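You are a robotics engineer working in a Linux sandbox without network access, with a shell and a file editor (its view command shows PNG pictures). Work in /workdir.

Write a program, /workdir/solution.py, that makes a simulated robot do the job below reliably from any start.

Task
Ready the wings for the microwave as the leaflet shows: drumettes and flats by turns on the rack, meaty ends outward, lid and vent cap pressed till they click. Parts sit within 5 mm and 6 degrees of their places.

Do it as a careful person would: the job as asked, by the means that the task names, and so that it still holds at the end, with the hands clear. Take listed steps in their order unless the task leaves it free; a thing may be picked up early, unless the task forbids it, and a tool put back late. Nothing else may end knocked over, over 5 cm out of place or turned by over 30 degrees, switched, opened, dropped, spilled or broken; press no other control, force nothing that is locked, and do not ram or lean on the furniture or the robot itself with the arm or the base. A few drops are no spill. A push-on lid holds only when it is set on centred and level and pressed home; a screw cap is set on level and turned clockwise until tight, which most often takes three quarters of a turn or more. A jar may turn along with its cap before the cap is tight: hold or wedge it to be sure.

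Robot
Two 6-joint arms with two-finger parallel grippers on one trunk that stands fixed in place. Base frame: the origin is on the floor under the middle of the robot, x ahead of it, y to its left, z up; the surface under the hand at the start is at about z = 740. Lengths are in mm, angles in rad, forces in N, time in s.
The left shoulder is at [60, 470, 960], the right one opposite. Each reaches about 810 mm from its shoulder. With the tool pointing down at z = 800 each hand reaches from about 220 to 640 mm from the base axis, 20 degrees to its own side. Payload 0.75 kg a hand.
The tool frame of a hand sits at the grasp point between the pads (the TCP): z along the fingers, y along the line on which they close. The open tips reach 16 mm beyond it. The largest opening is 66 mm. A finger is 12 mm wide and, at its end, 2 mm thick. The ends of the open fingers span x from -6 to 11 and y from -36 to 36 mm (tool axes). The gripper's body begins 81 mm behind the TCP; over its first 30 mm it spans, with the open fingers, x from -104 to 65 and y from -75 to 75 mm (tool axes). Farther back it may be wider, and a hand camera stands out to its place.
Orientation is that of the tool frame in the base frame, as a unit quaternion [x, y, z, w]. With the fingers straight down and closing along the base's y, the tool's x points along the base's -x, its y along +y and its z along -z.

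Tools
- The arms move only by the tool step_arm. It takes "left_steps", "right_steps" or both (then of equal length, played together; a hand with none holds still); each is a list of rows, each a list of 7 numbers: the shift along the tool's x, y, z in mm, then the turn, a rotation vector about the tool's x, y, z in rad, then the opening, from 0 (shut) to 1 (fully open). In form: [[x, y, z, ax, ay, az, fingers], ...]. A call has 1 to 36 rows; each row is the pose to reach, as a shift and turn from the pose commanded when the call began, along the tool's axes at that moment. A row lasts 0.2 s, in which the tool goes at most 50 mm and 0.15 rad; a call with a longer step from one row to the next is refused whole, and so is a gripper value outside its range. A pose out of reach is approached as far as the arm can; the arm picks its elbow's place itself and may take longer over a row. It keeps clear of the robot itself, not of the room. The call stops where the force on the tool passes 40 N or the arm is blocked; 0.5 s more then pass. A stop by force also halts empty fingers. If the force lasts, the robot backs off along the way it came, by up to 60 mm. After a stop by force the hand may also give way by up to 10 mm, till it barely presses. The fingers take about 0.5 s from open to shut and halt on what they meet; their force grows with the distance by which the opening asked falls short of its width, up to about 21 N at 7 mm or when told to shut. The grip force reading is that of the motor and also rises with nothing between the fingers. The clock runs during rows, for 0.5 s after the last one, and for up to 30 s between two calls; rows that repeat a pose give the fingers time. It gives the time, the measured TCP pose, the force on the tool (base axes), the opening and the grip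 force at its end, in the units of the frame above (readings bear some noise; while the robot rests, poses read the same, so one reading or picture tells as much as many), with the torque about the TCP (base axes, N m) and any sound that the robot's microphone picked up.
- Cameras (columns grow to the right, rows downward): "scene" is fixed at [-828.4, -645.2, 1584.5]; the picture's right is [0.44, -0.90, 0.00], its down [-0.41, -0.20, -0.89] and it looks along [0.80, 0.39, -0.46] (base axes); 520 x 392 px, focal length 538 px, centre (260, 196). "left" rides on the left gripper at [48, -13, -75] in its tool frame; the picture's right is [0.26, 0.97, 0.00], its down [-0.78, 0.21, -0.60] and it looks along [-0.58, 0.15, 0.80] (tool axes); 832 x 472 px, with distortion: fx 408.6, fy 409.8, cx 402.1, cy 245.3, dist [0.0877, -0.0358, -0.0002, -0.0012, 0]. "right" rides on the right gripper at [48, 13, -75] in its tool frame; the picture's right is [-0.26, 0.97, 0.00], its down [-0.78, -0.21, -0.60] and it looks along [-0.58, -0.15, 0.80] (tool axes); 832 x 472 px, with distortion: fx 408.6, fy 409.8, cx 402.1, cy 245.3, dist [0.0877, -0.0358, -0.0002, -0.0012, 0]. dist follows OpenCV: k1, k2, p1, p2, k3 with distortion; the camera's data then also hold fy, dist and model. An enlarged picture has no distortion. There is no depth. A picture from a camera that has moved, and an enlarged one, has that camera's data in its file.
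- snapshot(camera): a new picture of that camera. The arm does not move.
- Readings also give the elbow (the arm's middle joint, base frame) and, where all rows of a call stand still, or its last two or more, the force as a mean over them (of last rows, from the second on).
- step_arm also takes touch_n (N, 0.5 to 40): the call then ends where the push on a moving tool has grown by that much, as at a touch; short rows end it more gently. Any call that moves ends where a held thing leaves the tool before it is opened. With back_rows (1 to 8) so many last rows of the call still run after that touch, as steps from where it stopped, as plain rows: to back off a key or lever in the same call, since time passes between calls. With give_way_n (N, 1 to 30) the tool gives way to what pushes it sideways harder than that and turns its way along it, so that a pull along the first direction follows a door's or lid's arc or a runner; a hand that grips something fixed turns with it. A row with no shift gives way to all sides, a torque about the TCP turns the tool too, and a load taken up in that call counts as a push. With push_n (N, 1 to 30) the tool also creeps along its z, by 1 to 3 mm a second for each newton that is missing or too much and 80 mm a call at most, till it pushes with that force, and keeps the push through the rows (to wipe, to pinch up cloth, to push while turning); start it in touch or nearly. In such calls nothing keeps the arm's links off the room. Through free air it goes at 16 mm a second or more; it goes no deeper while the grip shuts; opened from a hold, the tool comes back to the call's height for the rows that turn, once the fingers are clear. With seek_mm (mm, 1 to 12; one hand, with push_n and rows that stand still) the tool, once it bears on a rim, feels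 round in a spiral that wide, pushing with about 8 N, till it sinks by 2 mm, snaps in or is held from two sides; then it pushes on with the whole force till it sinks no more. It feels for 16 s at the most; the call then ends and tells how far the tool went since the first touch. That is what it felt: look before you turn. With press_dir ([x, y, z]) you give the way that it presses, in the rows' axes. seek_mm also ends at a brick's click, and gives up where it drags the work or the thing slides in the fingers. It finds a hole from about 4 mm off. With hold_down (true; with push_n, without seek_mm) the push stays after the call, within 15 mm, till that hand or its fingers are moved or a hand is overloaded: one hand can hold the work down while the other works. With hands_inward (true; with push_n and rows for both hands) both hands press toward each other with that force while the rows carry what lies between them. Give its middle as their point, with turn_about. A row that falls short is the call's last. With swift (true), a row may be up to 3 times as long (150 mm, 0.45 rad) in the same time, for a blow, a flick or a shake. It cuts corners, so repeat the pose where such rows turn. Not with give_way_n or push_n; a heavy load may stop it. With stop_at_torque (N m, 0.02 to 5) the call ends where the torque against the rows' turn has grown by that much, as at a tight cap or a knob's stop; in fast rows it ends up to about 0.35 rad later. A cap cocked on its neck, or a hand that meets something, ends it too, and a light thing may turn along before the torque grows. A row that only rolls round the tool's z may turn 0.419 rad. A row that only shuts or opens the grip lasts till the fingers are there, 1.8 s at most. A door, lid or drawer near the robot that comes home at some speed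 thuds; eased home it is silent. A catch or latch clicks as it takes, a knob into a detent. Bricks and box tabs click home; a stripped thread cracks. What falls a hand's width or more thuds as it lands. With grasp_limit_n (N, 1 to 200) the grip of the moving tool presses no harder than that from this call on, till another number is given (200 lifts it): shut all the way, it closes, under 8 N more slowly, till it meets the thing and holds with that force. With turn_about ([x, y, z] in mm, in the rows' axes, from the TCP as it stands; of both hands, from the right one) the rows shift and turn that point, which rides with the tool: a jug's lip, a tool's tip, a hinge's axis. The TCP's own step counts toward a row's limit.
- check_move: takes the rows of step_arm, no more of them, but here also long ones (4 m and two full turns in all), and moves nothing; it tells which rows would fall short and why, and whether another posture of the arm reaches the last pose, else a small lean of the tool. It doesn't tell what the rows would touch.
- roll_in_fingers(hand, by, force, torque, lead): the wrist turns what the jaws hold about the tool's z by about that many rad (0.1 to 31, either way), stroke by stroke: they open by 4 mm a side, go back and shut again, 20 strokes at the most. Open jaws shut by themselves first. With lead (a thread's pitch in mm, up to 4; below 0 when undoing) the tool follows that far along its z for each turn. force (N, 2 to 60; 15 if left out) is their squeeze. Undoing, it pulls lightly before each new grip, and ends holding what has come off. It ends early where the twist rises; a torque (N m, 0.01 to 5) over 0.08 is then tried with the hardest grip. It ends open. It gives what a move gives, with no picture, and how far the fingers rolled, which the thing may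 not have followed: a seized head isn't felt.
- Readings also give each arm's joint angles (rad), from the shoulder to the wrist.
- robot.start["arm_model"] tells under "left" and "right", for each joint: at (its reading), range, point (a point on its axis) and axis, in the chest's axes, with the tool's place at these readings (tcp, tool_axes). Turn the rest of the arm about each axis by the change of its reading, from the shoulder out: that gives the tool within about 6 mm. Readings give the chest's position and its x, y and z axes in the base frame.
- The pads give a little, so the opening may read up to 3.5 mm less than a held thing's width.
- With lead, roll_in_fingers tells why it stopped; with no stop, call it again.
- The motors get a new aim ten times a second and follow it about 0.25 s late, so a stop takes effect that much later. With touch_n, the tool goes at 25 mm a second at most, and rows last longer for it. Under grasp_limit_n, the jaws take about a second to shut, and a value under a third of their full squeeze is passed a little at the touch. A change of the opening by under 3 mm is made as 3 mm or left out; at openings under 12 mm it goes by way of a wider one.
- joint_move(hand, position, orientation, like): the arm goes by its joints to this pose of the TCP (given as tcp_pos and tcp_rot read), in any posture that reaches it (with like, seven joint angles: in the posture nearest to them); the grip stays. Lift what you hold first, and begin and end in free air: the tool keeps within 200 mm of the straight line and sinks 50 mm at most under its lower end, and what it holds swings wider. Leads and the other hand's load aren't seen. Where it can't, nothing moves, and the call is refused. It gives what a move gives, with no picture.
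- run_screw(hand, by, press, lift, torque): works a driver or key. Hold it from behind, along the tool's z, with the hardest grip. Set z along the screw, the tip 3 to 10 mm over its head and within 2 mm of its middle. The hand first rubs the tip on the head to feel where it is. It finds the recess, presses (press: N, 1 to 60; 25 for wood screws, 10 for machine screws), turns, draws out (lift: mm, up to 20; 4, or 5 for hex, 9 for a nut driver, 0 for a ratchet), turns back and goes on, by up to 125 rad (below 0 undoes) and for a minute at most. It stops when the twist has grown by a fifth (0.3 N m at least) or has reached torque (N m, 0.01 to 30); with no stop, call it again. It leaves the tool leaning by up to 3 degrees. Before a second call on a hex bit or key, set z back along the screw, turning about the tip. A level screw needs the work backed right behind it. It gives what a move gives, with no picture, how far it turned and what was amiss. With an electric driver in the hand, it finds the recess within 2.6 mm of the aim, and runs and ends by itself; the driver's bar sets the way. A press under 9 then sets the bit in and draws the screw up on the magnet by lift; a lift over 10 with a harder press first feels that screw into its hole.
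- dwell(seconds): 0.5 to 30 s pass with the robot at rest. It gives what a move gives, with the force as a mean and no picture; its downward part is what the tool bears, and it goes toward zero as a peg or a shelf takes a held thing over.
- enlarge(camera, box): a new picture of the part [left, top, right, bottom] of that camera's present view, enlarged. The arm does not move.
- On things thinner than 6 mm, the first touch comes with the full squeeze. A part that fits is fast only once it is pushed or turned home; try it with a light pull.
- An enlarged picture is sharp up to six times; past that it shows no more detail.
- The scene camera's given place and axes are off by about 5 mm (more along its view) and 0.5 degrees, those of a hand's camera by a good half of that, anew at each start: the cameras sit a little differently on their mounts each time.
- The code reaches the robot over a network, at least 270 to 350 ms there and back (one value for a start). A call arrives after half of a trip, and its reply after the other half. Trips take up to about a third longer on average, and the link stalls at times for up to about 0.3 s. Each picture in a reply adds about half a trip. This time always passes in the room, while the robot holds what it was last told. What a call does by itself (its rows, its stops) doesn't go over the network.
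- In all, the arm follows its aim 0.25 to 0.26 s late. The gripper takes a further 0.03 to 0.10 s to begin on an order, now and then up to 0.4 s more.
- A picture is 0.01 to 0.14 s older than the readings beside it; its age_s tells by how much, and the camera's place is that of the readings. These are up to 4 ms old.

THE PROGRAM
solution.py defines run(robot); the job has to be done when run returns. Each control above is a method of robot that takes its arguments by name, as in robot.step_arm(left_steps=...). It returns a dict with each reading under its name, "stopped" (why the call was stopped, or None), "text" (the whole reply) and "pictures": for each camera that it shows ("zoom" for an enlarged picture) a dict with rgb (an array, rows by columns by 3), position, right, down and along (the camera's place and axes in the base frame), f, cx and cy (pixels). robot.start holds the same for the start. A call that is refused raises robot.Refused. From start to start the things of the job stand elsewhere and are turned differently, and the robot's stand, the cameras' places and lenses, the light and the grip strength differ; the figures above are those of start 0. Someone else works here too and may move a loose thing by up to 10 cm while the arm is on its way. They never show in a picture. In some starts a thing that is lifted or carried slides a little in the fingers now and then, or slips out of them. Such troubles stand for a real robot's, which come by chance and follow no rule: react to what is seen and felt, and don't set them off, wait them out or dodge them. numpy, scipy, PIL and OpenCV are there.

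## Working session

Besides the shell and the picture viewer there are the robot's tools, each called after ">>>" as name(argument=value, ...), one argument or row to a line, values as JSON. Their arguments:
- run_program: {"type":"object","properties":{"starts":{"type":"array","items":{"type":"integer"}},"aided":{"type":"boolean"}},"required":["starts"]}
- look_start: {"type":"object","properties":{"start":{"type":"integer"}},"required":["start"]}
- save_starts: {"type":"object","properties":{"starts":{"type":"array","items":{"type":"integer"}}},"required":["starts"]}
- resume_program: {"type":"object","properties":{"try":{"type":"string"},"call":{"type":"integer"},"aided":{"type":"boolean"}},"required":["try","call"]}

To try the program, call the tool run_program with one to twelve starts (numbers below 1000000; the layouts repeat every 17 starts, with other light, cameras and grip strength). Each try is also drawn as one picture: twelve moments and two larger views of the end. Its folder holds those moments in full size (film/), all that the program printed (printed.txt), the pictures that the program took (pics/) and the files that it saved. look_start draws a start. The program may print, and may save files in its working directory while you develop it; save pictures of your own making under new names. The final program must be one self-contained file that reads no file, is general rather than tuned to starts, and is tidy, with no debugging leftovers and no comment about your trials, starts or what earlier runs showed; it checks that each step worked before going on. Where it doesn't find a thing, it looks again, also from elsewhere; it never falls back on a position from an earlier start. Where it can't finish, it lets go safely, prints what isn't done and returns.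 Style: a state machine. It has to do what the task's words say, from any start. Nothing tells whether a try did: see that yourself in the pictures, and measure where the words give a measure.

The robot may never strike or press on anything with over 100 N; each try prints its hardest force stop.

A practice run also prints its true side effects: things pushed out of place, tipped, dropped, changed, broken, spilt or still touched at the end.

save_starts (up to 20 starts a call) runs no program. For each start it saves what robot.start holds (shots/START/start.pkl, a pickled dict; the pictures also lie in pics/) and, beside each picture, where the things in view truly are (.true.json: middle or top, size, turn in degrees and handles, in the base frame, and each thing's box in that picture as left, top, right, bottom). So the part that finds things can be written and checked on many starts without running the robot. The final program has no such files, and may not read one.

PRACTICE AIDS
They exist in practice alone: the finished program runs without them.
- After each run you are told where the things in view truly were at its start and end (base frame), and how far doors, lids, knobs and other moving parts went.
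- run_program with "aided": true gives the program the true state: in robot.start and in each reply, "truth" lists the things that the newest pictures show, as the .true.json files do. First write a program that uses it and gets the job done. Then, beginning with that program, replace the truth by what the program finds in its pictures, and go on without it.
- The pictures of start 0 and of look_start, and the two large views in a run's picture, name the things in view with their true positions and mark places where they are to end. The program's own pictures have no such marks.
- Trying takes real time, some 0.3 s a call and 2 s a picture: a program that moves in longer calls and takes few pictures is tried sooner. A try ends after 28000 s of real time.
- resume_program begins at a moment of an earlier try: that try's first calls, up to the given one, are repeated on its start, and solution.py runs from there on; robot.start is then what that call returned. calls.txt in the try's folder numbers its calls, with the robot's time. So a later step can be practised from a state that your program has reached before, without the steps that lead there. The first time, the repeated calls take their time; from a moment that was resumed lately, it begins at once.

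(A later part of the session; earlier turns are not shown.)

```bash
cd /workdir; cat src/g_arm.py src/h_bench.py
```

```text
# ---------------------------------------------------------------- moving an arm

CLEAR = TABLE + 160  # the height at which an empty hand travels


class Arm:
    """One arm with its camera. Poses given to it and by it are true ones, as far as its calibration knows."""
    PLAY = np.array([6, 13.5, 10.5, 3, 2.5, 5]) / 1000  # how far friction lets each joint trail its command
    SAG = np.array([0, -18.5, -10, 0, 0, 0]) / 1000  # the command that makes up for gravity
    STIFFNESS = np.array([43, 265, 227, 10.4, 37.1, 10.4]) * 1000  # N mm / rad

    def __init__(self, robot, side):
        self.robot, self.side, self.clicks = robot, side, 0
        self.linkage = Linkage(robot.start, side)
        self.take_in(robot.start)
        self.calibration = Calibration(self.linkage, inv(self.reading) @ camera_pose(robot.start["pictures"][side]))
        self.command, self.opening, self.sag = self.reading, FULL_OPENING, self.SAG.copy()

    def call(self, control, **arguments):
        try:
            return getattr(self.robot, control)(**arguments)
        except self.robot.Refused as refusal:
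            raise Setback(f"{control} was refused: {refusal}") from None

    def take_in(self, reply):
        self.reply = reply
        rot = Rotation.from_quat(reply[self.side + "_tcp_rot"]).as_matrix()
        self.reading = frame(rot, reply[self.side + "_tcp_pos"])
        self.joints = self.linkage.inverse(self.reading)
        self.width = min(FULL_OPENING, reply[self.side + "_gripper_width"])
        self.clicks += bool(re.search("heard.*(snap|click)", reply["text"]))

    @property
    def tool(self):
        return self.calibration.tool(self.joints)

    def look(self):
        return self.calibration.view(self.call("snapshot", camera=self.side)["pictures"][self.side], self.width)

    def send(self, commands, **settings):
        """Run commanded poses as the rows of one call."""
        steps = inv(self.command) @ np.array(commands)
        rows = np.column_stack([steps[:, :3, 3], Rotation.from_matrix(steps[:, :3, :3]).as_rotvec(),
                                np.full(len(steps), self.opening / FULL_OPENING)])
        self.take_in(self.call("step_arm", **{self.side + "_steps": rows.round(6).tolist()}, **settings))
        if self.reply["stopped"] or "out of reach" in self.reply["text"]:
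            self.command = self.reading
            raise Setback(f"the {self.side} arm stopped: {self.reply['stopped'] or 'out of reach'}")
        self.command = commands[-1]

    def get_in_step(self):
        """In free air, give the arm an absolute command, so that later rows start from a known one."""
        command = self.linkage.forward(self.joints + self.SAG)
        self.take_in(self.call("joint_move", hand=self.side, position=command[:3, 3].tolist(),
                               orientation=Rotation.from_matrix(command[:3, :3]).as_quat().tolist(),
                               like=self.reply[self.side + "_joint angles"]))
        self.command, self.sag = command, self.SAG.copy()

    def response(self, command, joints):
        """Where friction and gravity leave the joints under a command."""
        aim = self.linkage.inverse(command) - self.sag
        return np.clip(joints, aim - self.PLAY, aim + self.PLAY)

    def run(self, commands):
        """Send commands, and correct the sag by where the arm has got to."""
        for some in np.array_split(commands, 1 + len(commands) // 30):
            expected = self.joints
            for command in some:
                expected = self.response(command, expected)
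            self.send(some)
            self.sag += 0.8 * (expected - self.joints)

    def move(self, goal, speed=30.0):
        """Go to a pose, easing in and out, each joint led past its friction; speed is in mm a row."""
        at, last = self.joints, self.calibration.joints(goal)
        probe = self.linkage.forward(self.linkage.way(at, last, np.linspace(0, 1, 13)))
        strides = gap(probe[:-1], probe[1:])
        rows = 12 * 1.5 * max(norm(strides[:, :3], axis=1).max() / speed, norm(strides[:, 3:], axis=1).max() / 0.11)
        t = np.linspace(0, 1, int(rows) + 3)[1:]
        lead, aims = np.clip(self.linkage.inverse(self.command) - self.sag - at, -self.PLAY, self.PLAY), []
        for joints in self.linkage.way(at, last, t * t * (3 - 2 * t)):
            lead = np.clip(lead + 4 * (joints - at), -self.PLAY, self.PLAY)
            aims.append(joints + self.sag + lead)
            at = joints
        self.run(self.linkage.forward(np.array(aims)))

    def shift(self, goal, point=(0, 0, 0), stride=4.0):
        """Bring a point of the tool to a place by rows without a turn, which the arm follows most finely."""
        command, joints, commands = self.command.copy(), self.joints, []
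        start = carry(self.tool, point)
        for place in np.linspace(start, goal, int(norm(goal - start) / stride) + 3)[1:]:
            for _ in range(12):
                command[:3, 3] += place - carry(self.calibration.tool(self.response(command, joints)), point)
            joints = self.response(command, joints)
            commands.append(command.copy())
        self.run(commands)

    def settle(self, goal, point=(0, 0, 0)):
        """Shift till the point is where it should be."""
        for _ in range(4):
            if norm((carry(self.tool, point) - goal) * [1, 1, 0.6]) < 0.8:
                return
            self.shift(goal, point)

    def press(self, forces):
        """Push straight down, harder and harder, till a click is heard; then ease off."""
        levers = (self.linkage.forward(self.joints + 1e-3 * np.eye(6))[:, 2, 3] - self.reading[2, 3]) / 1e-3
        rest, clicks = self.joints + self.sag, self.clicks

        def ramp(aim):
            self.send(self.linkage.forward(np.linspace(self.linkage.inverse(self.command), aim, 6)[[1, 2, 3, 4, 5, 5]]))

        for force in forces:
            give = -force * levers / self.STIFFNESS
            ramp(rest + give + np.clip(give, -self.PLAY, self.PLAY))
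            if self.clicks > clicks:
                break
        ramp(self.joints + self.sag)

    def grip(self, opening, force=200):
        self.opening = opening
        self.send([self.command] * 3, grasp_limit_n=force)

    def bearing(self, point):
        return np.arctan2(*(np.asarray(point)[:2] - self.linkage.shoulder[:2])[::-1])

    def strain(self, poses):
        return self.linkage.strain(self.calibration.joints(poses))

    def aloft(self, pose, height):
        """The pose raised to a height if it is lower, and drawn in toward the shoulder till it is in reach."""
        pose = raised(pose, max(0, height - pose[2, 3]))
        while self.calibration.joints(pose)[2] < self.linkage.LOW[2]:
            pose = level(*-4 * heading_vector(self.bearing(pose[:3, 3]))) @ pose
        return pose

    def travel(self, goal, height=CLEAR, speed=42.0):
        """Rise to a height if need be, cross over, and come down to the goal."""
        if self.tool[2, 3] < height - 5:
            self.move(self.aloft(self.tool, height))
        if self.opening and self.tool[2, 3] > CLEAR - 20:
            self.get_in_step()
        self.move(self.aloft(goal, height), speed)
        if goal[2, 3] < height:
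            self.move(goal, speed / 2)

    def vantages(self, target, distance, heading, tilt, roll=0.0):
        """Tool poses from which the camera has the target above the fingertips, and the strain of each."""
        rot = hand_rotation(self.bearing(target) + heading, tilt, roll)
        sight = carry(self.calibration.mount, np.multiply.outer(distance, [0, -0.26, 0.966]))
        poses = frame(rot, target - np.einsum("...ij,...j->...i", rot, sight))
        x, z = poses[:, 0, 3], poses[:, 2, 3]
        return poses, np.where((z > CLEAR - 10) & (x > 200) & (x < 660), self.strain(poses), np.inf)


# ---------------------------------------------------------------- looking for things

class Bench:
    """What is known of the things on the table, and how the arms look at them."""
    SEARCH = ((520, 220), (330, 220), (330, 470), (560, 470), (330, -30), (560, -30))

    def __init__(self, robot):
        self.arms = self.left, self.right = Arm(robot, "left"), Arm(robot, "right")
        self.places = {}  # the last known pose of each part
        self.platter = [DISH]  # the parts that are together
        self.astray = set()  # parts that may lie tilted, or on top of something
        self.hold = None
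        self.stays, self.new_stay = {}, itertools.count()

    def other(self, arm):
        return self.right if arm is self.left else self.left

    def nearest_arm(self, pose):
        return min(self.arms, key=lambda arm: norm(arm.linkage.shoulder - pose[:3, 3]))

    def park(self, arm):
        goal = frame(hand_rotation(0.0), arm.linkage.shoulder + [280, 0, 30])
        if apart(arm.tool, goal) > 40 or arm.tool[2, 3] < CLEAR:
            arm.travel(goal)

    def use(self, arm):
        """The arm, with the other one out of its way unless that holds something."""
        if not self.hold:
            self.park(self.other(arm))
        return arm

    def views(self, arm, target, distance, count=3, tilt=-0.15):
        """Views of a place, the first from as near the wished pose as can be reached, the others from elsewhere."""
        distances, headings, tilts = options(distance * np.array([1, 1.15, 1.3, 1.5, 1.8]),
                                             np.arange(-2.7, 2.71, 0.3), np.arange(-0.5, 0.71, 0.1))
        poses, cost = arm.vantages(np.array(target, float), distances, headings, tilts)
        cost += 3 * (distances / distance - 1) + 0.2 * headings ** 2 + 3 * (tilts - tilt) ** 2
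        if self.hold:
            cost[(apart(poses, self.hold.arm.tool) < 260) | (abs(headings) > 1.3)] = np.inf
        for _ in range(count):
            best = np.argmin(cost)
            if np.isfinite(cost[best]):
                self.use(arm).travel(poses[best])
                yield arm.look()
                cost[abs(headings - headings[best]) < 0.7] = np.inf

    def sweep(self, arm):
        """Views all over an arm's side of the table, each with its middle."""
        for x, y in self.SEARCH:
            middle = np.array([x, y * np.sign(arm.linkage.shoulder[1]), TABLE])
            for view in self.views(arm, middle, 450, 1):
                yield view, middle

    def screen(self, view, part, pose):
        """Mask of what hides a part that stands at this pose."""
        hidden = view.hidden.copy()
        axis = level(*(self.places[RACK] if part in MESHES else pose)[:2, 3], 0)
        if part in (DISH, RACK, COVER):
            hidden |= view.patches(GLAZES.values(), 6)
        if part is RACK and part in self.platter:
            hidden |= 1 - view.outline(carry(axis, circle(117, TABLE + DISH.height)))
        for top in (POT, LID, CAP) if part in self.platter or part in MESHES else ():
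            if top in self.platter and top.seat > part.seat:
                hidden |= view.outline(top.hull(raised(axis, top.seat)), 5)
        return hidden

    def sight(self, arm, view, part, near, span):
        """The part's pose, if the view shows it within span of a place."""
        seated, known = part in self.platter, self.places.get(part)
        foot = part.seat if seated else TABLE
        doubt = 8 if len(arm.calibration.sightings) < 4 else 1
        spread = [5 + doubt, 5 + doubt, 1.5 * doubt, 0.008 * doubt, 0.008 * doubt, 0.05]
        if part in self.astray:
            foot, spread = known[2, 3], [8, 8, 12, 0.2, 0.2, 0.05]
        stencil = part.seated_stencil if seated and part.seated_stencil else part.stencil
        for guess in itertools.chain([] if known is None else [known], spot(view, stencil, near, span, foot)):
            fit = fit_part(view, part, guess, spread, self.screen(view, part, guess))
            if fit.share > 0.55 and fit.count > 15 and np.trace(fit.covariance[:2, :2]) < (1.5 * spread[2]) ** 2:
                pose = fit.pose
                if part not in self.astray:
                    if part in (DISH, RACK) or not seated:
                        pose = self.learn(arm, view, part, fit, foot, 4 + 4 * doubt)
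                    ray = view.eye - pose[:3, 3] - [0, 0, part.height / 2]
                    pose = level(*pose[:3, 3] + ray * (foot - pose[2, 3]) / ray[2], yaw_of(pose))
                eighths = 0 if known is None else round((yaw_of(known) - yaw_of(pose)) / (np.pi / 4))
                self.places[part] = pose @ level(0, 0, 0, eighths * np.pi / 4)
                return self.places[part]
        return None

    def learn(self, arm, view, part, fit, foot, unmoved):
        """Calibrate on a part that stands level at a known height; gives its corrected pose."""
        stay, before = self.stays.get((arm, part), (None, None))
        if stay is None or apart(fit.pose, before) > unmoved:
            stay = next(self.new_stay)
        self.stays[arm, part] = stay, arm.calibration.learn(view, fit, stay, foot)
        return self.stays[arm, part][1]

    def sight_platter(self, arm, view, span=130, guides=(COVER, RACK, DISH)):
        """Note where the platter stands, by the first of the guides that the view shows."""
        before = dict(self.places)
        for part in guides:
            if part in self.platter and self.sight(arm, view, part, before[part][:3, 3], span) is not None:
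                moved = level(*(self.places[part] - before[part])[:2, 3], 0)
                self.places.update({other: moved @ before[other] for other in self.platter if other is not part})
                return True
        return False

    def spy(self, arm, view, part, near, span):
        """Whether the view shows a loose part, or the platter that holds it."""
        if part in self.platter and part in self.places:
            return self.sight_platter(arm, view, span)
        return self.sight(arm, view, part, near, span) is not None

    def leads(self, part, arms):
        """Places worth a close look: where the part was last seen, then where a search shows it."""
        if part in self.places:
            yield self.places[part]
        for arm in arms:
            for view, middle in self.sweep(arm):
                if self.spy(arm, view, part, middle, 330):
                    yield self.places[part]

    def find(self, part, arm=None):
        """Find a part and look at it closely; gives the view that shows it."""
        for place in self.leads(part, (arm, self.other(arm)) if arm else (self.right, self.left)):
            looker = arm or self.nearest_arm(place)
            for view in self.views(looker, place[:3, 3] + [0, 0, part.height / 2], 200 + part.radius, 2):
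                if self.spy(looker, view, part, place[:3, 3], 140):
                    return view
        raise Setback(f"the {part.name} is not to be seen")

    def align(self):
        """Bring the two arms' frames to agree where the dish stands."""
        seen = []
        for arm in self.arms:
            self.find(DISH, arm)
            seen.append(self.places[DISH])
        if apart(*seen) > 40:
            raise Setback("the dish has moved")
        self.left.calibration.shift += (seen[1] - seen[0])[:2, 3]
        self.stays.clear()

    def calibrate(self, arm, part, count=8):
        """Look at a large part from postures that differ as much as they can."""
        self.find(part, arm)
        choices = options((250, 320, 390), np.arange(-1.5, 1.51, 0.25), np.arange(-0.4, 0.51, 0.15), (-0.35, 0, 0.35))
        tried = [arm.joints]
        while len(arm.calibration.sightings) <= count:
            if len(tried) > 2 * count:
                raise Setback(f"the {part.name} is too hard to see")
            near = self.places[part][:3, 3]
            poses, strain = arm.vantages(near, *choices)
            poses = poses[strain < 1.2]
            novelty = norm((arm.calibration.joints(poses)[:, None] - tried) * [2, 1, 1, 1, 1, 0.7], axis=-1)
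            arm.travel(poses[np.argmax(novelty.min(axis=1))])
            tried.append(arm.joints)
            self.sight(arm, arm.look(), part, near, 140)

    def wings_in(self, view, centre, span, expected=()):
        """The wings that a view shows within span of a place; expected: poses at which some may lie."""
        likely = [(kind, [pose, pose @ level(0, 0, 0, np.pi)])
                  for pose in expected for kind in MESHES if glaze_at(view, kind, pose) > 0.45]
        others = [(kind, guesses) for kind in MESHES for guesses in wing_guesses(view, kind, centre, span, PAN_FLOOR)]
        wings = []
        for kind, guesses in likely + others:
            if all(apart(guesses[0], wing.pose) > 22 for wing in wings):
                guesses = [raised(pose, self.floor_under(view, pose) - pose[2, 3]) for pose in guesses]
                wings += filter(None, [fit_wing(view, kind, guesses, self.screen(view, kind, guesses[0]))])
        return wings

    def floor_under(self, view, pose):
        """The height of what a wing lies on: the rack, the table or the pan."""
        if apart(pose, self.places[DISH]) < DISH.radius:
            return WING["seat"]
        around = view.project(carry(level(*pose[:2, 3], TABLE), circle(48, 0)))
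        return TABLE if (view.sample("mint", around) > 0).mean() > 0.6 else PAN_FLOOR

    def clearance(self, views, grid):
        """For each point of a plan grid, how far the nearest thing other than the platter or the table's edge is."""
        bare = np.zeros(grid.shape[:2], bool)
        for view in views:
            pixels = view.project(grid + [0, 0, TABLE])
            behind_dish = view.shows(pixels, 1 - view.outline(DISH.hull(self.places[DISH]), 6))
            bare |= behind_dish | (plan_view(view, "mint", grid, TABLE) > -0.5) & view.shows(pixels)
        bare = cv2.morphologyEx(bare.astype(np.uint8), cv2.MORPH_CLOSE, np.ones((3, 3)))
        for part, pose in self.places.items():
            if part not in self.platter:
                bare[norm(grid[..., :2] - pose[:2, 3], axis=-1) < part.radius + 8] = 0
        return distance_transform_edt(np.pad(bare, 1))[1:-1, 1:-1] * norm(grid[0, 1] - grid[0, 0])
```

```bash
cd /workdir; cat src/i_hands.py src/j_job.py
```

```text
# ---------------------------------------------------------------- handling things

Plan = namedtuple("Plan", "cost arm tool")
Hold = namedtuple("Hold", "arm part pose origin")  # pose: of the part, in the tool's frame


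def grips(part):
    """Tool poses, in the part's frame, in which the fingers can take it."""
    tilts = np.linspace(0, part.lean, 10)
    if part in MESHES:
        heading, outward, roll = options((0, np.pi), np.arange(-20, 31, 5) * DEG, (-4 * DEG, 0, 4 * DEG))
        tilt = outward * np.cos(heading)
    else:
        heading, tilt, roll = options(np.arange(12) * np.pi / 6 if part is DISH else [0], tilts, [0])
    pads = np.outer(part.tips + 9 * np.cos(tilt) + 6 * abs(np.sin(tilt)), [0, 0, 1]) + [part.handle, 0, 0]
    return frame(hand_rotation(heading, tilt, roll), pads) @ level(*-PAD)


def alike(a, b, distance, angle):
    step = gap(a, b)
    return norm(step[:3]) < distance and norm(step[3:]) < angle


class Hands(Bench):
    """Picks parts up and sets them down."""
    LIFT = 25  # how far a part is moved straight up or down beyond its entry

    def crowding(self, tools, part, place):
        """How deep the open hand would reach into the things around a part's place."""
        hand = np.vstack([*finger_bodies(part.width + 20), PALM])
        points = np.swapaxes(tools[..., :3, :3] @ hand.T, -1, -2) + tools[..., None, :3, 3]
        spared = [part] + (self.platter if apart(place, self.places[DISH]) < DISH.radius or part is DISH else [])
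        depth = np.zeros(tools.shape[:-2])
        for other, pose in self.places.items():
            if other not in spared:
                inside = np.minimum(other.radius + 10 - norm(points[..., :2] - pose[:2, 3], axis=-1),
                                    pose[2, 3] + other.height + 6 - points[..., 2])
                depth = np.maximum(depth, inside.max(axis=-1))
        return depth

    def stances(self, arm, part, place, tools):
        """For tool poses in the frame of a part at a place: how each is best turned about it, and the cost."""
        spins = np.zeros((1, len(tools)))
        if part not in (DISH, *MESHES):
            spins = np.arange(-16, 16)[:, None] * np.pi / 16 + heading_of(arm.tool) - heading_of(place @ tools)
        poses = place @ frame(turn(2, spins), np.zeros(3)) @ tools
        change = np.minimum(0.3, norm(poses[..., :3, :3] - arm.tool[:3, :3], axis=(-1, -2)))
        cost = np.maximum(arm.strain(poses), arm.strain(raised(poses, part.entry + self.LIFT)))
        cost += 0.3 * self.crowding(poses, part, place) + 0.4 * change
        return poses[cost.argmin(axis=0), np.arange(len(tools))], cost.min(axis=0)

    def plan(self, part, source, target, arms=None):
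        """The easiest way to take a part from one place to another, with the tool's pose at the first."""
        tools, plans = grips(part), []
        for arm in arms or self.arms:
            (poses, here), (_, there) = (self.stances(arm, part, place, tools) for place in (source, target))
            cost = here + there + 1.5 * np.arccos(-tools[:, 2, 2].clip(-1, 1)) ** 2 + 3 * abs(tools[:, 2, 1])
            plans.append(Plan(cost.min(), arm, poses[cost.argmin()]))
        return min(plans, key=lambda plan: plan.cost)

    def approach(self, arm, part, source, target, locate):
        """Hover over a part till locate, given a view, finds it where the hand aims; gives it and the tool's pose."""
        aimed = None
        for _ in range(5):
            cost, _, tool = self.plan(part, source, target, [arm])
            if not np.isfinite(cost):
                raise Setback(f"the {part.name} or its place is out of reach")
            if aimed is not None and alike(aimed, tool, 12, 0.2):
                return source, tool
            self.use(arm).travel(arm.aloft(raised(tool, 55) @ level(15, 0, 0), 0))
            aimed, source = tool, locate(arm.look())
            if source is None:
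                break
        raise Setback(f"the {part.name} is no longer where it was")

    def reach(self, arm, tool, opening):
        arm.grip(opening)
        arm.move(raised(tool, self.LIFT), 15)
        arm.shift(tool[:3, 3])
        arm.settle(tool[:3, 3])

    def withdraw(self, arm, opening):
        arm.grip(min(FULL_OPENING, opening))
        arm.shift(arm.tool[:3, 3] + [0, 0, 35], stride=6)
        arm.grip(FULL_OPENING)
        self.stays.clear()

    def pick(self, arm, part, source, target, locate):
        source, tool = self.approach(arm, part, source, target, locate)
        self.reach(arm, tool, min(FULL_OPENING, part.width + 20))
        arm.grip(0, part.squeeze)
        if abs(arm.width + 1.5 - part.width) > 6:
            self.withdraw(arm, part.width + 20)
            raise Setback(f"the fingers missed the {part.name}")
        pose = inv(arm.tool) @ source
        pose[1, 3] -= carry(pose, [part.handle, 0, part.tips + 9])[1]
        self.hold = Hold(arm, part, pose, source)
        self.look_in_hand()
        arm.shift(arm.tool[:3, 3] + [0, 0, self.LIFT])
        self.places.pop(part, None)
        self.astray.discard(part)

    def look_in_hand(self):
        """Check how the held part sits in the fingers; gives the view, with the part masked."""
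        arm, part, pose, _ = self.hold
        if arm.width < part.width / 2:
            raise Setback(f"the {part.name} has slipped out")
        view = arm.look()
        hidden = view.hidden | view.patches(GLAZES.values(), 6) if part is COVER else view.hidden
        fast, slid = (fit_part(view, part, view.tool @ pose, spread, hidden)
                      for spread in ([1.5, 1.5, 1, 0.01, 0.01, 0.03], [6, 6, 6, 0.15, 0.15, 0.15]))
        fit = slid if slid.share > fast.share + 0.12 else fast
        if fit.share > 0.4:
            self.hold = self.hold._replace(pose=inv(view.tool) @ fit.pose)
        if part in (POT, LID, CAP):
            view.hide(part.hull(view.tool @ self.hold.pose), 6)
        return view

    def stance(self, target):
        """The tool's pose that has the held part at a place."""
        arm, part, pose, _ = self.hold
        (tool,), (cost,) = self.stances(arm, part, target, inv(pose)[None])
        if not np.isfinite(cost):
            raise Setback(f"the place for the {part.name} is out of reach")
        return tool

    def bring(self, goal):
        """Take the held part to a tool pose, no higher than it takes to clear what stands near the way."""
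        arm, part, pose, _ = self.hold
        if alike(arm.tool, goal, 35, 0.3) and apart(arm.tool, goal) < 15:
            return arm.move(goal, 10)
        way = arm.linkage.forward(arm.linkage.way(arm.joints, arm.calibration.joints(goal), np.linspace(0, 1, 20)))
        tops = [place[2, 3] + other.height for other, place in self.places.items()
                if apart(way, place).min() < other.radius + part.radius + 45]
        foot = max(tops + [WING["seat"] + DRUMETTE.height]) + 16
        arm.travel(goal, foot + goal[2, 3] - (goal @ pose)[2, 3], 30)

    def put(self, target, locate):
        """Set the held part down on its place, which locate finds anew in each view. The fingers keep their hold."""
        arm, part = self.hold.arm, self.hold.part
        height, low = part.entry + self.LIFT, part.entry + 6
        for _ in range(8):
            aimed = self.stance(target)
            self.bring(raised(aimed, height))
            target = locate(self.look_in_hand())
            if target is None:
                raise Setback(f"the place for the {part.name} is not to be seen")
            goal = self.stance(target)
            if height > low or not alike(arm.tool, raised(goal, low), 7, 2 * DEG):
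                height = low if alike(aimed, goal, 12, 0.2) else part.entry + self.LIFT
            elif self.lower(target, low):
                return target
        raise Setback(f"the {part.name} does not go into its place")

    def lower(self, target, height):
        """Let the held part down from straight above; if it lands on something higher, lift it again."""
        arm, foot = self.hold.arm, self.hold.pose[:3, 3]
        arm.settle(target[:3, 3] + [0, 0, height], foot)
        arm.shift(target[:3, 3] - [0, 0, 1], foot, 3)
        self.look_in_hand()
        pose = arm.tool @ self.hold.pose
        if pose[2, 3] < target[2, 3] + 4 and tilt_of(pose) < 6 * DEG:
            return True
        arm.shift(target[:3, 3] + [0, 0, height], foot)
        return False

    def release(self):
        (arm, part, pose, _), self.hold = self.hold, None
        if part not in MESHES:
            self.places[part] = arm.tool @ pose
        self.withdraw(arm, part.width + 13)

    def let_go(self):
        """Put back what is held, or note where it fell, and open the hands."""
        if self.hold:
            arm, part, pose, origin = self.hold
            self.park(self.other(arm))
            arm.grip(0, part.squeeze)
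            if arm.width > part.width / 2:
                goal = self.stance(origin)
                self.bring(raised(goal, self.LIFT))
                arm.shift(goal[:3, 3])
            self.release()
            if part not in MESHES:
                self.astray.add(part)
                self.places[part] = level(*self.places[part][:2, 3], TABLE)
        for arm in self.arms:
            if arm.opening < FULL_OPENING:
                self.withdraw(arm, arm.width + 13)

    def witness(self):
        """Let the idle arm see where the dish stands, as the held rack hides it from the other."""
        watcher = self.other(self.hold.arm)
        for view in self.views(watcher, self.places[DISH][:3, 3], 400, tilt=0.2):
            view.hidden |= view.patches(["black"], 1)
            if self.sight_platter(watcher, view):
                return True
        return False

    def drag_ends(self, step):
        """The dish's poses, with x along the way, before and after it is drawn by a level step."""
        source = level(*self.places[DISH][:3, 3], np.arctan2(step[1], step[0]))
        return source, source @ level(norm(step) + 14, 0, 0)

    def drag(self, arm, step):
        """Draw the dish along the table with the shut fingers inside its wall."""
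        source, target = self.drag_ends(step)

        def locate(view):
            if self.sight_platter(arm, view, 30, (DISH, RACK)) and apart(self.places[DISH], source) < 30:
                return self.drag_ends(step)[0]
            return None

        source, tool = self.approach(arm, DISH, source, target, locate)
        self.reach(arm, tool, 0)
        arm.shift(tool[:3, 3] + (norm(step) + 14) * source[:3, 0], stride=8)
        self.places.update({part: level(*step, 0) @ self.places[part] for part in self.platter})
        arm.shift(arm.tool[:3, 3] - 10 * source[:3, 0])
        self.withdraw(arm, 0)


# ---------------------------------------------------------------- the job

class Job:
    """The state machine. Each state looks before it acts, so it can be run again after a setback."""
    SETBACKS = 7  # a state is given up after so many in a row
    BASES = {RACK: DISH, POT: RACK, LID: POT, COVER: DISH, CAP: COVER}
    GUIDES = {COVER: (LID,), CAP: (COVER, LID)}  # what shows the platter's place past a held part
    FORCES = {LID: (10, 15, 20, 26), CAP: (13, 17, 21, 26)}

    def __init__(self, robot):
        self.hands = Hands(robot)
        self.states = [
            ("looking round", self.survey),
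            ("rack in the dish", lambda: self.seat(RACK)),
            ("sauce pot in the hub", lambda: self.seat(POT)),
            ("lid clicked on", lambda: self.seat(LID)),
            ("dish in reach of both arms", self.ready_for_wings),
            ("drumettes on the rack", lambda: self.lay(DRUMETTE)),
            ("flats on the rack", lambda: self.lay(FLAT)),
            ("cover on the dish", lambda: self.seat(COVER)),
            ("vent cap clicked on", lambda: self.seat(CAP))]
        self.latched = set()
        self.pan = None
        self.parity = self.corrections = 0

    def run(self):
        state = setbacks = 0
        while state < len(self.states) and setbacks < self.SETBACKS:
            name, step = self.states[state]
            try:
                self.hands.let_go()
                state, setbacks = state + step(), 0
            except Setback as setback:
                print(f"{name}: {setback}")
                setbacks += 1
        self.stand_clear()
        left_over = dict.fromkeys(name for name, _ in self.states[state:])
        print("Not done: " + ", ".join(left_over) if left_over else "The wings are ready for the microwave.")

    def stand_clear(self):
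        for _ in range(3):
            try:
                self.hands.let_go()
                for arm in self.hands.arms:
                    self.hands.park(arm)
                return
            except Setback as setback:
                print(f"standing clear: {setback}")

    # Each state gives True when it is done, and False when it has made headway and is to run again.

    def survey(self):
        hands = self.hands
        hands.calibrate(hands.left, RACK)
        hands.calibrate(hands.right, DISH)
        for arm in (hands.right, hands.left):
            for view, middle in hands.sweep(arm):
                for part in self.BASES.keys() - hands.places.keys():
                    hands.sight(arm, view, part, middle, 330)
                if hands.places.keys() >= self.BASES.keys():
                    return True
        return True

    def place_dish(self):
        """Draw the dish to where both arms reach it."""
        hands = self.hands
        for _ in range(3):
            arm = hands.nearest_arm(hands.places[DISH])
            hands.find(DISH, arm)
            way = self.way_for_dish(arm)
            if not way:
                break
            hands.drag(*way)
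        return True

    def awkwardness(self, points):
        left, right = (norm(points - arm.linkage.shoulder[:2], axis=-1) for arm in self.hands.arms)
        beyond = np.maximum(0, [left - 560, right - 575, left - 680, right - 625])
        return np.tensordot([1, 2, 4, 4], beyond, 1) / 20

    def way_for_dish(self, arm):
        """An arm and a step over free table that bring the dish to a clearly better place, if there are such."""
        hands = self.hands
        start = hands.places[DISH][:2, 3]
        if self.awkwardness(start) < 0.8:
            return None
        grid = plan_grid(start, 450, 5.0)
        room = hands.clearance(list(hands.views(arm, [330, start[1] / 2, TABLE], 450)), grid)
        steps = grid[room > 140][:, :2] - start
        cells = ((np.linspace(0, 1, 30)[:, None, None] * steps + 450) / 5).round().astype(int)
        steps = steps[room[cells[..., 0], cells[..., 1]].min(axis=0) > min(132, room[90, 90] - 3)]
        gains = self.awkwardness(start) - self.awkwardness(start + steps) - norm(steps, axis=1) / 400
        for best in np.argsort(-gains)[:(gains > 0.6).sum():5]:
            plan = hands.plan(DISH, *hands.drag_ends(steps[best]))
            if plan.cost < 4:
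                return plan.arm, steps[best]
        return None

    def seat_of(self, part):
        return level(*self.hands.places[self.BASES[part]][:2, 3], part.seat)

    def seat(self, part):
        """Put a round part on the platter, press it home if it latches, and check it."""
        hands = self.hands
        if part not in hands.platter:
            self.fetch(part)
        if part in self.FORCES and part not in self.latched:
            self.press_home(part)
        for view in hands.views(hands.right, self.seat_of(part)[:3, 3] + [0, 0, part.height / 2], 300):
            base = DISH if part is RACK else LID if part is COVER else self.BASES[part] if part is CAP else RACK
            if hands.sight_platter(hands.right, view, guides=[base]):
                pose = hands.sight(hands.right, view, part, self.seat_of(part)[:3, 3], 15)
                if pose is not None and apart(pose, self.seat_of(part)) < 3.5:
                    return True
        hands.platter.remove(part)
        hands.astray.add(part)
        self.latched.discard(part)
        raise Setback(f"the {part.name} does not sit right")

    def fetch(self, part):
        hands = self.hands
        if LID not in hands.platter:
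            self.place_dish()
        if part is RACK:
            hands.align()
        hands.find(part)
        arm = hands.plan(part, hands.places[part], self.seat_of(part)).arm

        def locate_seat(view):
            guides = self.GUIDES.get(part, (RACK, DISH))
            seen = hands.witness() if part is RACK else hands.sight_platter(arm, view, guides=guides)
            return self.seat_of(part) if seen else None

        hands.pick(arm, part, hands.places[part], self.seat_of(part),
                   lambda view: hands.sight(arm, view, part, hands.places[part][:3, 3], 110))
        clicks = arm.clicks
        hands.put(self.seat_of(part), locate_seat)
        if part in self.FORCES and arm.clicks == clicks:
            arm.press(self.FORCES[part][:3])
        if arm.clicks > clicks:
            self.latched.add(part)
        hands.release()
        hands.places[part] = level(*hands.places[part][:2, 3], part.seat, yaw_of(hands.places[part]))
        hands.platter.append(part)

    def press_home(self, part):
        raise Setback("no click")

    def ready_for_wings(self):
        self.place_dish()
        self.hands.align()
        return True

    def inspect(self):
        """The rack's bays, and the wings that lie on the platter."""
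        hands = self.hands
        near = norm(hands.places[DISH][:2, 3] - hands.left.linkage.shoulder[:2]) < 620
        arm, found = hands.left if near else hands.right, []
        for view in hands.views(arm, hands.places[DISH][:3, 3] + [0, 0, 20], 290, 4, -0.35):
            if hands.sight_platter(arm, view, guides=[RACK]):
                rack = hands.places[RACK]
                hands.sight(arm, view, DISH, rack[:3, 3], 15)
                bays = [rack @ bay for bay in BAYS]
                wings = [wing._replace(pose=rack @ wing.pose) for wing in found]
                wings += [new for new in hands.wings_in(view, rack[:3, 3], 110, bays)
                          if all(apart(new.pose, wing.pose) > 22 for wing in wings)]
                found = [wing._replace(pose=inv(rack) @ wing.pose) for wing in wings]
                taken = [bay for bay in bays if sum(glaze_at(view, kind, bay) for kind in MESHES) > 0.4]
                if all(any(apart(bay, wing.pose) < 40 for wing in wings) for bay in taken):
                    return bays, wings
        hands.find(DISH)
        raise Setback("the wings on the rack are not clearly seen")

    def lies_in(self, wing, bay):
        slack = 1.3 if self.corrections > 3 else 1.0
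        return apart(wing.pose, bay) < 3.3 * slack and abs(wrap(yaw_of(wing.pose) - yaw_of(bay))) < 4 * DEG * slack

    def lay(self, kind):
        """Lay one wing, or put one right. A wing for a bay that only the other arm reaches goes by way of a near one."""
        hands = self.hands
        bays, wings = self.inspect()
        votes = Counter((int(np.argmin(apart(np.array(bays), wing.pose))) + (wing.kind is FLAT)) % 2 for wing in wings)
        if votes[1 - self.parity] > votes[self.parity] + 1:
            self.parity = 1 - self.parity
        own = {each: sorted(bays[(self.parity + (each is FLAT)) % 2::2],
                            key=lambda bay: -norm(bay[:3, 3] - hands.left.linkage.shoulder)) for each in MESHES}
        relay = own[FLAT][-1]

        def free(each, mover=None):
            return [bay for bay in own[each] if all(apart(bay, w.pose) > 30 for w in wings if w is not mover)]

        for wing in wings:
            waiting = apart(wing.pose, relay) < 30 and free(wing.kind)
            if waiting or not any(self.lies_in(wing, bay) for bay in own[wing.kind]):
                goals = free(wing.kind) if waiting else sorted(free(wing.kind, wing), key=lambda b: apart(b, wing.pose))
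                if goals:
                    self.corrections += not waiting
                    self.move_wing(wing, goals[0])
                    return False
        if not free(kind):
            return True
        loose = self.loose_wings(kind)
        for goal, limit in ((free(kind)[0], 3.0), (relay, np.inf)):
            cost, wing = min(((hands.plan(kind, wing.pose, goal).cost, wing) for wing in loose), key=lambda c: c[0])
            if cost < limit:
                self.move_wing(wing, goal)
                return False
        raise Setback(f"no {kind.name} can be brought to the rack")

    def loose_wings(self, kind):
        """Wings of a kind that lie in the pan, or else anywhere on the table."""
        hands = self.hands
        at_pan = [] if self.pan is None else ((view, self.pan) for view in hands.views(hands.left, self.pan, 330, 2))
        for view, middle in itertools.chain(at_pan, hands.sweep(hands.left), hands.sweep(hands.right)):
            wings = [wing for wing in hands.wings_in(view, middle, 260)
                     if apart(wing.pose, hands.places[DISH]) > DISH.radius]
            if any(wing.kind is kind for wing in wings):
                self.pan = np.mean([wing.pose[:3, 3] for wing in wings], axis=0)
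                return [wing for wing in wings if wing.kind is kind]
        raise Setback(f"no {kind.name} is to be seen")

    def move_wing(self, wing, goal):
        hands = self.hands
        arm, bay = hands.plan(wing.kind, wing.pose, goal).arm, inv(hands.places[RACK]) @ goal

        def locate_wing(view):
            seen = [w for w in hands.wings_in(view, wing.pose[:3, 3], 30, [wing.pose]) if w.kind is wing.kind]
            return min(seen, key=lambda w: apart(w.pose, wing.pose)).pose if seen else None

        hands.pick(arm, wing.kind, wing.pose, goal, locate_wing)
        hands.put(goal, lambda view: hands.places[RACK] @ bay if hands.sight_platter(arm, view) else None)
        hands.release()


def run(robot):
    Job(robot).run()
```

```bash
cd /workdir; cat dev/mk.sh dev/wrap.py dev/z1.py dev/dv.py dev/show.py dev/calls.py dev/fr.py dev/fr3.py dev/fr4.py; ls runs; ls runs/018*; wc -l runs/018*/calls.txt
```

```text
#!/bin/bash
# mk.sh [devfile]: builds solution.py
cd /workdir; cat src/[a-z]_*.py > solution.py
if [ -n "$1" ]; then cat dev/wrap.py dev/$1 >> solution.py; fi
python3 -m py_compile solution.py && wc -l solution.py


# ======== dev only
import pickle as _pk, time as _tm, traceback as _tb
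np.set_printoptions(precision=2, suppress=True, linewidth=170)
class Logged:
    def __init__(s, robot):
        s._r=robot; s.start=robot.start; s.Refused=robot.Refused; s.log=[('start',None,s._strip(robot.start))]; s.truth={}; s.looks=[]; s.seen=[]
        s._truth(robot.start)
    def _strip(s,r):
        d={k:v for k,v in r.items() if k!='pictures'}
        d['pictures']={c:{k:v for k,v in p.items() if k!='rgb'} for c,p in r.get('pictures',{}).items()}
        return d
    def _truth(s,r):
        if r.get('truth') is not None: s.seen=r['truth']; s.truth.update({t['name']:t for t in r['truth']})
    def __getattr__(s,name):
        def call(**k):
            try: r=getattr(s._r,name)(**k)
            except s.Refused as e:
                s.log.append((name,k,{'refused':str(e),'pictures':{}})); raise
            s.log.append((name,k,s._strip(r))); s._truth(r); return r
        return call
    def save(s): _pk.dump((s.log,s.looks),open('log.pkl','wb'))
def odd(reply):
    return [x for x in reply['text'].split('\n') if not x.startswith(('left_','right_','clock','chest','left joints','right joints','head '))]
NAMES={'dish':'round baking dish','rack':'crisping rack','pot':'sauce pot','lid':'sauce pot lid','cap':'vent cap','cover':'splash cover','drumette':'barbecue drumette','flat':'honey wing flat'}
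UN=np.repeat([DEG,1,DEG,1,DEG],[6,3,3,1,2])
def spy(cls,name,fn):
    f=getattr(cls,name)
    def g(*a,**k):
        r=f(*a,**k); fn(r,*a,**k); return r
    setattr(cls,name,g)
def tru(r,part,near=None):
    ts=[t for t in r.seen if t['name']==NAMES[part.name]] or ([r.truth[NAMES[part.name]]] if NAMES[part.name] in r.truth and near is None else [])
    if not ts: return None
    t=ts[0] if near is None else min(ts,key=lambda t:norm(np.array(t['centre'][:2])-near[:2]))
    return np.array([*t['centre'][:2],t['foot_top_z'][0],t['yaw'],t['tilt']])
def watch(r):
    def rec(v,arm): r.looks.append(dict(call=len(r.log)-1,side=arm.side,error=arm.calibration.error.copy(),doubt=arm.calibration.doubt.copy(),width=arm.width)); v.n=len(r.looks)-1
    spy(Arm,'look',rec)
def tline(r,part,pose):
    t=tru(r,part,pose[:3,3]) if part in MESHES else tru(r,part)
    if t is None: return 'no truth'
    return 'err %s yaw %.1f tilt %.1f/%.0f'%((pose[:3,3]-t[:3]).round(1),np.degrees(wrap(yaw_of(pose)-np.radians(t[3]),2*np.pi if part in MESHES else np.pi/4)),np.degrees(tilt_of(pose)),t[4])
_run=run
def run(robot):
    r=Logged(robot); watch(r); J=Job(r); H=J.hands; out=open('trace.txt','w'); last={}
    def P(*a): print(len(r.log)-1,'L%d'%(len(r.looks)-1),*a,file=out); out.flush()
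    g=globals(); f0=g['fit_part']
    def fp(view,part,*a,**k):
        f=f0(view,part,*a,**k); last.setdefault('fits',[]).append('%.2f/%d'%(f.share,f.count)); return f
    g['fit_part']=fp
    def fits(): return ' '.join(last.pop('fits',[]))
    spy(Bench,'sight',lambda res,s,arm,view,part,near,span:P('  sight',arm.side,part.name,None if res is None else '%s %s'%(res[:3,3].round(1),tline(r,part,res)),fits()))
    spy(Bench,'wings_in',lambda res,s,*a:(fits(),[P('  wing',w.kind.name,w.pose[:3,3].round(1),tline(r,w.kind,w.pose),'sure %.2f'%w.sure) for w in res]))
    spy(Hands,'look_in_hand',lambda res,s:P('  held',s.hold.part.name,s.hold.pose[:3,3].round(1),(s.hold.arm.tool@s.hold.pose)[:3,3].round(1),tline(r,s.hold.part,s.hold.arm.tool@s.hold.pose),fits(),'w',s.hold.arm.width))
    spy(Hands,'approach',lambda res,s,arm,part,*a:P('approach',arm.side,part.name,'tool',res[1][:3,3].round(),'lean %.0f'%np.degrees(np.arccos(-res[1][2,2])),'q',arm.calibration.joints(res[1])))
    spy(Hands,'reach',lambda res,s,arm,tool,o:P(' reached',gap(tool,arm.tool)/[1,1,1,DEG,DEG,DEG]))
    spy(Hands,'lower',lambda res,s,t,h:P(' lowered',res,gap(t,s.hold.arm.tool@s.hold.pose)/[1,1,1,DEG,DEG,DEG],'q',s.hold.arm.joints,'F',s.hold.arm.reply[s.hold.arm.side+'_contact_force']))
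    spy(Hands,'witness',lambda res,s:P('  witness',res,s.places[DISH][:3,3].round(1),tline(r,DISH,s.places[DISH]),fits()))
    spy(Hands,'drag',lambda res,s,arm,step:P('dragged',arm.side,step))
    spy(Arm,'press',lambda res,a,f:P(' pressed',a.clicks,[(np.round(x[2][a.side+'_contact_force']),np.round(x[2][a.side+'_tcp_pos'],1)) for x in r.log[-5:] if a.side+'_tcp_pos' in x[2]]))
    spy(Arm,'take_in',lambda res,a,rep:[P('  !!',x) for x in odd(rep) if x and not x.startswith('stops so')])
    spy(Job,'move_wing',lambda res,s,w,goal:P('MOVED',w.kind.name,'corrections',s.corrections))
    def wrapstate(name,f):
        def h():
            P('STATE',name,'cpu %.0f'%_tm.process_time())
            try: return f()
            except Setback as e: P('SETBACK',e); raise
        return h
    J.states=[(n,wrapstate(n,f)) for n,f in J.states]
    try: J.run()
    except Exception: _tb.print_exc()
    finally: r.save(); print('calls',len(r.log),'looks',len(r.looks),'clock',H.left.reply['clock'],H.right.reply['clock'])
import pickle,glob,json,sys,os
src=''.join(open(f).read() for f in sorted(glob.glob('/workdir/src/[a-z]_*.py')))
open('/tmp/lib_all.py','w').write(src)
exec(compile(src,'/tmp/lib_all.py','exec'))
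from PIL import Image
np.set_printoptions(precision=2, suppress=True, linewidth=170)
def tcp(r,h): return frame(Rotation.from_quat(r[h+'_tcp_rot']).as_matrix(),r[h+'_tcp_pos'])
def oldlog(run):
    L=pickle.load(open('/workdir/runs/'+run+'/log.pkl','rb')); out=[]; last=None
    for n,k,r in L:
        if 'left_tcp_pos' in r: last=r
        for c,p in r['pictures'].items():
            out.append(dict(pic=p,kind=c,cam=k['camera'] if c=='zoom' else c,read=last,truth=r.get('truth')))
    return L[0][2],out
def dots(im,uv,col=(255,0,255),s=1,r=1):
    for u in uv:
        if 0<=u[0]<im.shape[1]/s and 0<=u[1]<im.shape[0]/s:
            c=(int(round((u[0]+.5)*s-.5)),int(round((u[1]+.5)*s-.5)))
            if r: cv2.circle(im,c,r,col,-1)
            else: im[min(c[1],im.shape[0]-1),min(c[0],im.shape[1]-1)]=col
def sheet(ims,cols,scale=1.,out='/tmp/a.png'):
    ims=[cv2.resize(np.ascontiguousarray(i),None,fx=scale,fy=scale,interpolation=cv2.INTER_AREA) for i in ims]
    h=max(i.shape[0] for i in ims); w=max(i.shape[1] for i in ims)
    W=np.zeros((h*((len(ims)+cols-1)//cols),w*cols,3),np.uint8)
    for k,i in enumerate(ims): W[k//cols*h:k//cols*h+i.shape[0],k%cols*w:k%cols*w+i.shape[1]]=i
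    Image.fromarray(W).save(out)
class Run:
    """pictures of a logged run"""
    def __init__(s,run):
        s.dir=glob.glob('/workdir/runs/'+run+'*')[0] if not os.path.isdir('/workdir/runs/'+run) else '/workdir/runs/'+run
        s.log,s.looks=pickle.load(open(s.dir+'/log.pkl','rb')); s.start=s.log[0][2]
        s.files=[f for f in sorted(glob.glob(s.dir+'/pics/*.png'),key=lambda f:int(os.path.basename(f).split('_')[0])) if not os.path.basename(f).startswith('000')]
        s.cal={}
        for h in ('left','right'):
            s.cal[h]=Calibration(Linkage(s.start,h),inv(tcp(s.start,h))@camera_pose(s.start['pictures'][h]))
    def __len__(s): return len(s.looks)
    def view(s,i,final=False):
        l=s.looks[i]; h=l['side']; c=s.cal[h]; src=[x for x in s.looks if x['side']==h][-1] if final else l
        c.error,c.doubt=src['error'],src['doubt']; r=s.log[l['call']][2]
        p=dict(r['pictures'][h]); p['rgb']=np.array(Image.open(s.files[i]).convert('RGB'))
        v=c.view(p,l['width']); v.truth=r.get('truth'); v.side=h; v.call=l['call']; v.width=l['width']; return v
def overlay(v,part,pose,hidden,reach=3,gamma=0.6):
    im=(255*(v.rgb/255.)**gamma).astype(np.uint8)
    im[hidden>0]=im[hidden>0]//2+np.array([0,0,50],np.uint8)
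    local,normal,found,good=trace(v,pose,part.edges(carry(inv(pose),v.eye)),reach,hidden)
    px=v.project(carry(pose,local)); miss=((found-px)*normal).sum(1)
    ok=good&(abs(miss)<1.2*max(1,part.roughness*v.focal[0]/norm(pose[:3,3]-v.eye)/1.2))
    dots(im,px[ok],(0,255,0),r=1); dots(im,px[good&~ok],(255,255,0),r=1); dots(im,px[~good],(255,0,0),r=1)
    return im
exec(open('/workdir/dev/dv.py').read())
R=Run(sys.argv[1]); ims=[]
for i in map(int,sys.argv[4:]):
    v=R.view(i); im=v.rgb.copy(); cv2.putText(im,str(i),(8,30),0,1,(255,0,255),2); ims.append(im)
sheet(ims,int(sys.argv[2]),float(sys.argv[3]))
exec(open('/workdir/dev/dv.py').read())
R=Run(sys.argv[1])
for c in range(int(sys.argv[2]),int(sys.argv[3])+1):
    n,k,r=R.log[c]
    h='left' if 'left_steps' in k or k.get('hand')=='left' or k.get('camera')=='left' else 'right'
    if h+'_tcp_pos' not in r: print(c,n,r.get('refused','')); continue
    rows=k.get(h+'_steps',[])
    tr=[(t['name'][-8:],t['centre'],t['tilt']) for t in r.get('truth') or [] if any(w in t['name'] for w in sys.argv[4:])]
    print(c,n,h[0],len(rows),np.array(rows[-1][:3]).round(1) if rows else '','t %.1f'%r['clock'],r[h+'_tcp_pos'],'F',r[h+'_contact_force'],'w',r[h+'_gripper_width'],r[h+'_gripper_force'],r['stopped'] or '',tr or '')
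exec(open('/workdir/dev/dv.py').read())
def collect(run):
    R=Run(run); out={'left':[],'right':[]}; cmd={}; q={}; clock={}
    for h in out: q[h]=R.cal[h].linkage.inverse(tcp(R.start,h))
    for c,(n,k,r) in enumerate(R.log[1:],1):
        if n not in('joint_move','step_arm') or 'refused' in r: continue
        h=k.get('hand') or ('left' if 'left_steps' in k else 'right'); L=R.cal[h].linkage
        new=L.inverse(tcp(r,h))
        if n=='joint_move': cmd[h]=frame(Rotation.from_quat(k['orientation']).as_matrix(),k['position']); aims=L.inverse(cmd[h])[None]
        elif h in cmd:
            rows=np.array(k[h+'_steps']); P=cmd[h]@frame(Rotation.from_rotvec(rows[:,3:6]).as_matrix(),rows[:,:3]); aims=L.inverse(P); cmd[h]=P[-1]
            if r['stopped'] or 'out of reach' in r['text']: del cmd[h]; q[h]=new; continue
        else: q[h]=new; continue
        out[h].append(dict(c=c,n=n,aims=aims,q0=q[h],q=new,w=r[h+'_gripper_width'],turn=n=='step_arm' and abs(rows[:,3:6]).max()>0)); q[h]=new
    return R,out
if __name__=='__main__':
  for run in sys.argv[1:]:
    R,out=collect(run)
    for h in out:
        print(run,h)
        for j in range(6):
            D=[d for d in out[h] if d['n']=='step_arm']
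            dq=np.array([d['q'][j]-d['q0'][j] for d in D]); y=np.array([d['aims'][-1,j]-d['q'][j] for d in D])*1000
            small=(abs(dq)>0.002)&(abs(dq)<0.03); big=abs(dq)>0.03
            f=lambda m:'%6.1f±%.1f(%d)'%(np.median(y[m]),1.48*np.median(abs(y[m]-np.median(y[m]))),m.sum()) if m.any() else '-'
            print('  j',j,'small +',f(small&(dq>0)),'-',f(small&(dq<0)),' big +',f(big&(dq>0)),'-',f(big&(dq<0)),' model %.1f %.1f'%((Arm.SAG[j]+Arm.PLAY[j])*1000,(Arm.SAG[j]-Arm.PLAY[j])*1000))
import sys
a=sys.argv; sys.argv=a[:1]; exec(open('/workdir/dev/fr.py').read())
R,out=collect(a[1]); np.set_printoptions(precision=0,formatter={'float':lambda x:'%6.1f'%x})
for h in out:
  D=out[h]; rows=[]
  for p,d in zip(D,D[1:]):
    if d['n']=='step_arm' and abs(d['aims']-p['aims'][-1]).max()<1e-5:
        rows.append((p['c'],len(p['aims']),p['turn'],(p['q']-p['q0'])*1000,(p['aims'][-1]-p['q'])*1000,(d['q']-d['q0'])*1000,d['w']))
  for r in rows[::max(1,len(rows)//22)]: print(h[0],r[0],'%2d'%r[1],'T' if r[2] else ' ','dq',r[3][:5],'aim-q',r[4][:5],'then',r[5][:5],r[6])
import sys
a=sys.argv; sys.argv=a[:1]; exec(open('/workdir/dev/fr.py').read())
for run in a[1:]:
  R,out=collect(run)
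  for h in out:
    D=[d for d in out[h] if d['n']=='step_arm' and len(d['aims'])>4]; L=R.cal[h].linkage
    if len(D)<20: continue
    q=np.array([d['q'] for d in D]); y=np.array([d['aims'][-1]-d['q'] for d in D])*1000; dq=np.array([d['q']-d['q0'] for d in D])
    late=np.array([d['aims'][-1]-d['aims'][len(d['aims'])*2//3] for d in D])
    P=L.forward(q); r=norm(P[:,:2,3]-L.shoulder[:2],axis=1)/1000; w=norm(L.wrist(P)[:,:2],axis=1)/1000; el=L.upper*np.sin(q[:,1])/1000
    for j,X in ((0,[w]),(1,[w]),(2,[w-el]),(4,[r-w])):
        for s in(1,-1):
            m=(s*dq[:,j]>0.015)&(s*late[:,j]>0.003)&(q[:,2]>0.6)
            if m.sum()<8: continue
            A=np.column_stack([np.ones(m.sum())]+[x[m] for x in X]); sol=least_squares(lambda p:A@p-y[m,j],np.zeros(A.shape[1]),loss='soft_l1'); e=sol.fun
            print(run,h,'j',j,'%+d'%s,m.sum(),sol.x.round(1),'res %.1f'%(1.48*np.median(abs(e))),'range',X[0][m].min().round(2),X[0][m].max().round(2))
002_start0
003_start7
004_start0
005_start16
006_start0
007_start0
007_start17
008_start16
008_start33
008_start50
009_start3
009_start8
010_start16
010_start9
011_start0
012_start1
012_start5
013_start5
014_start2
015_start7
016_start7
016_start9
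017_start0
018_start0
calls.txt
film
film.png
log.pkl
pics
printed.txt
solution.py
trace.txt
1594 runs/018_start0/calls.txt
```

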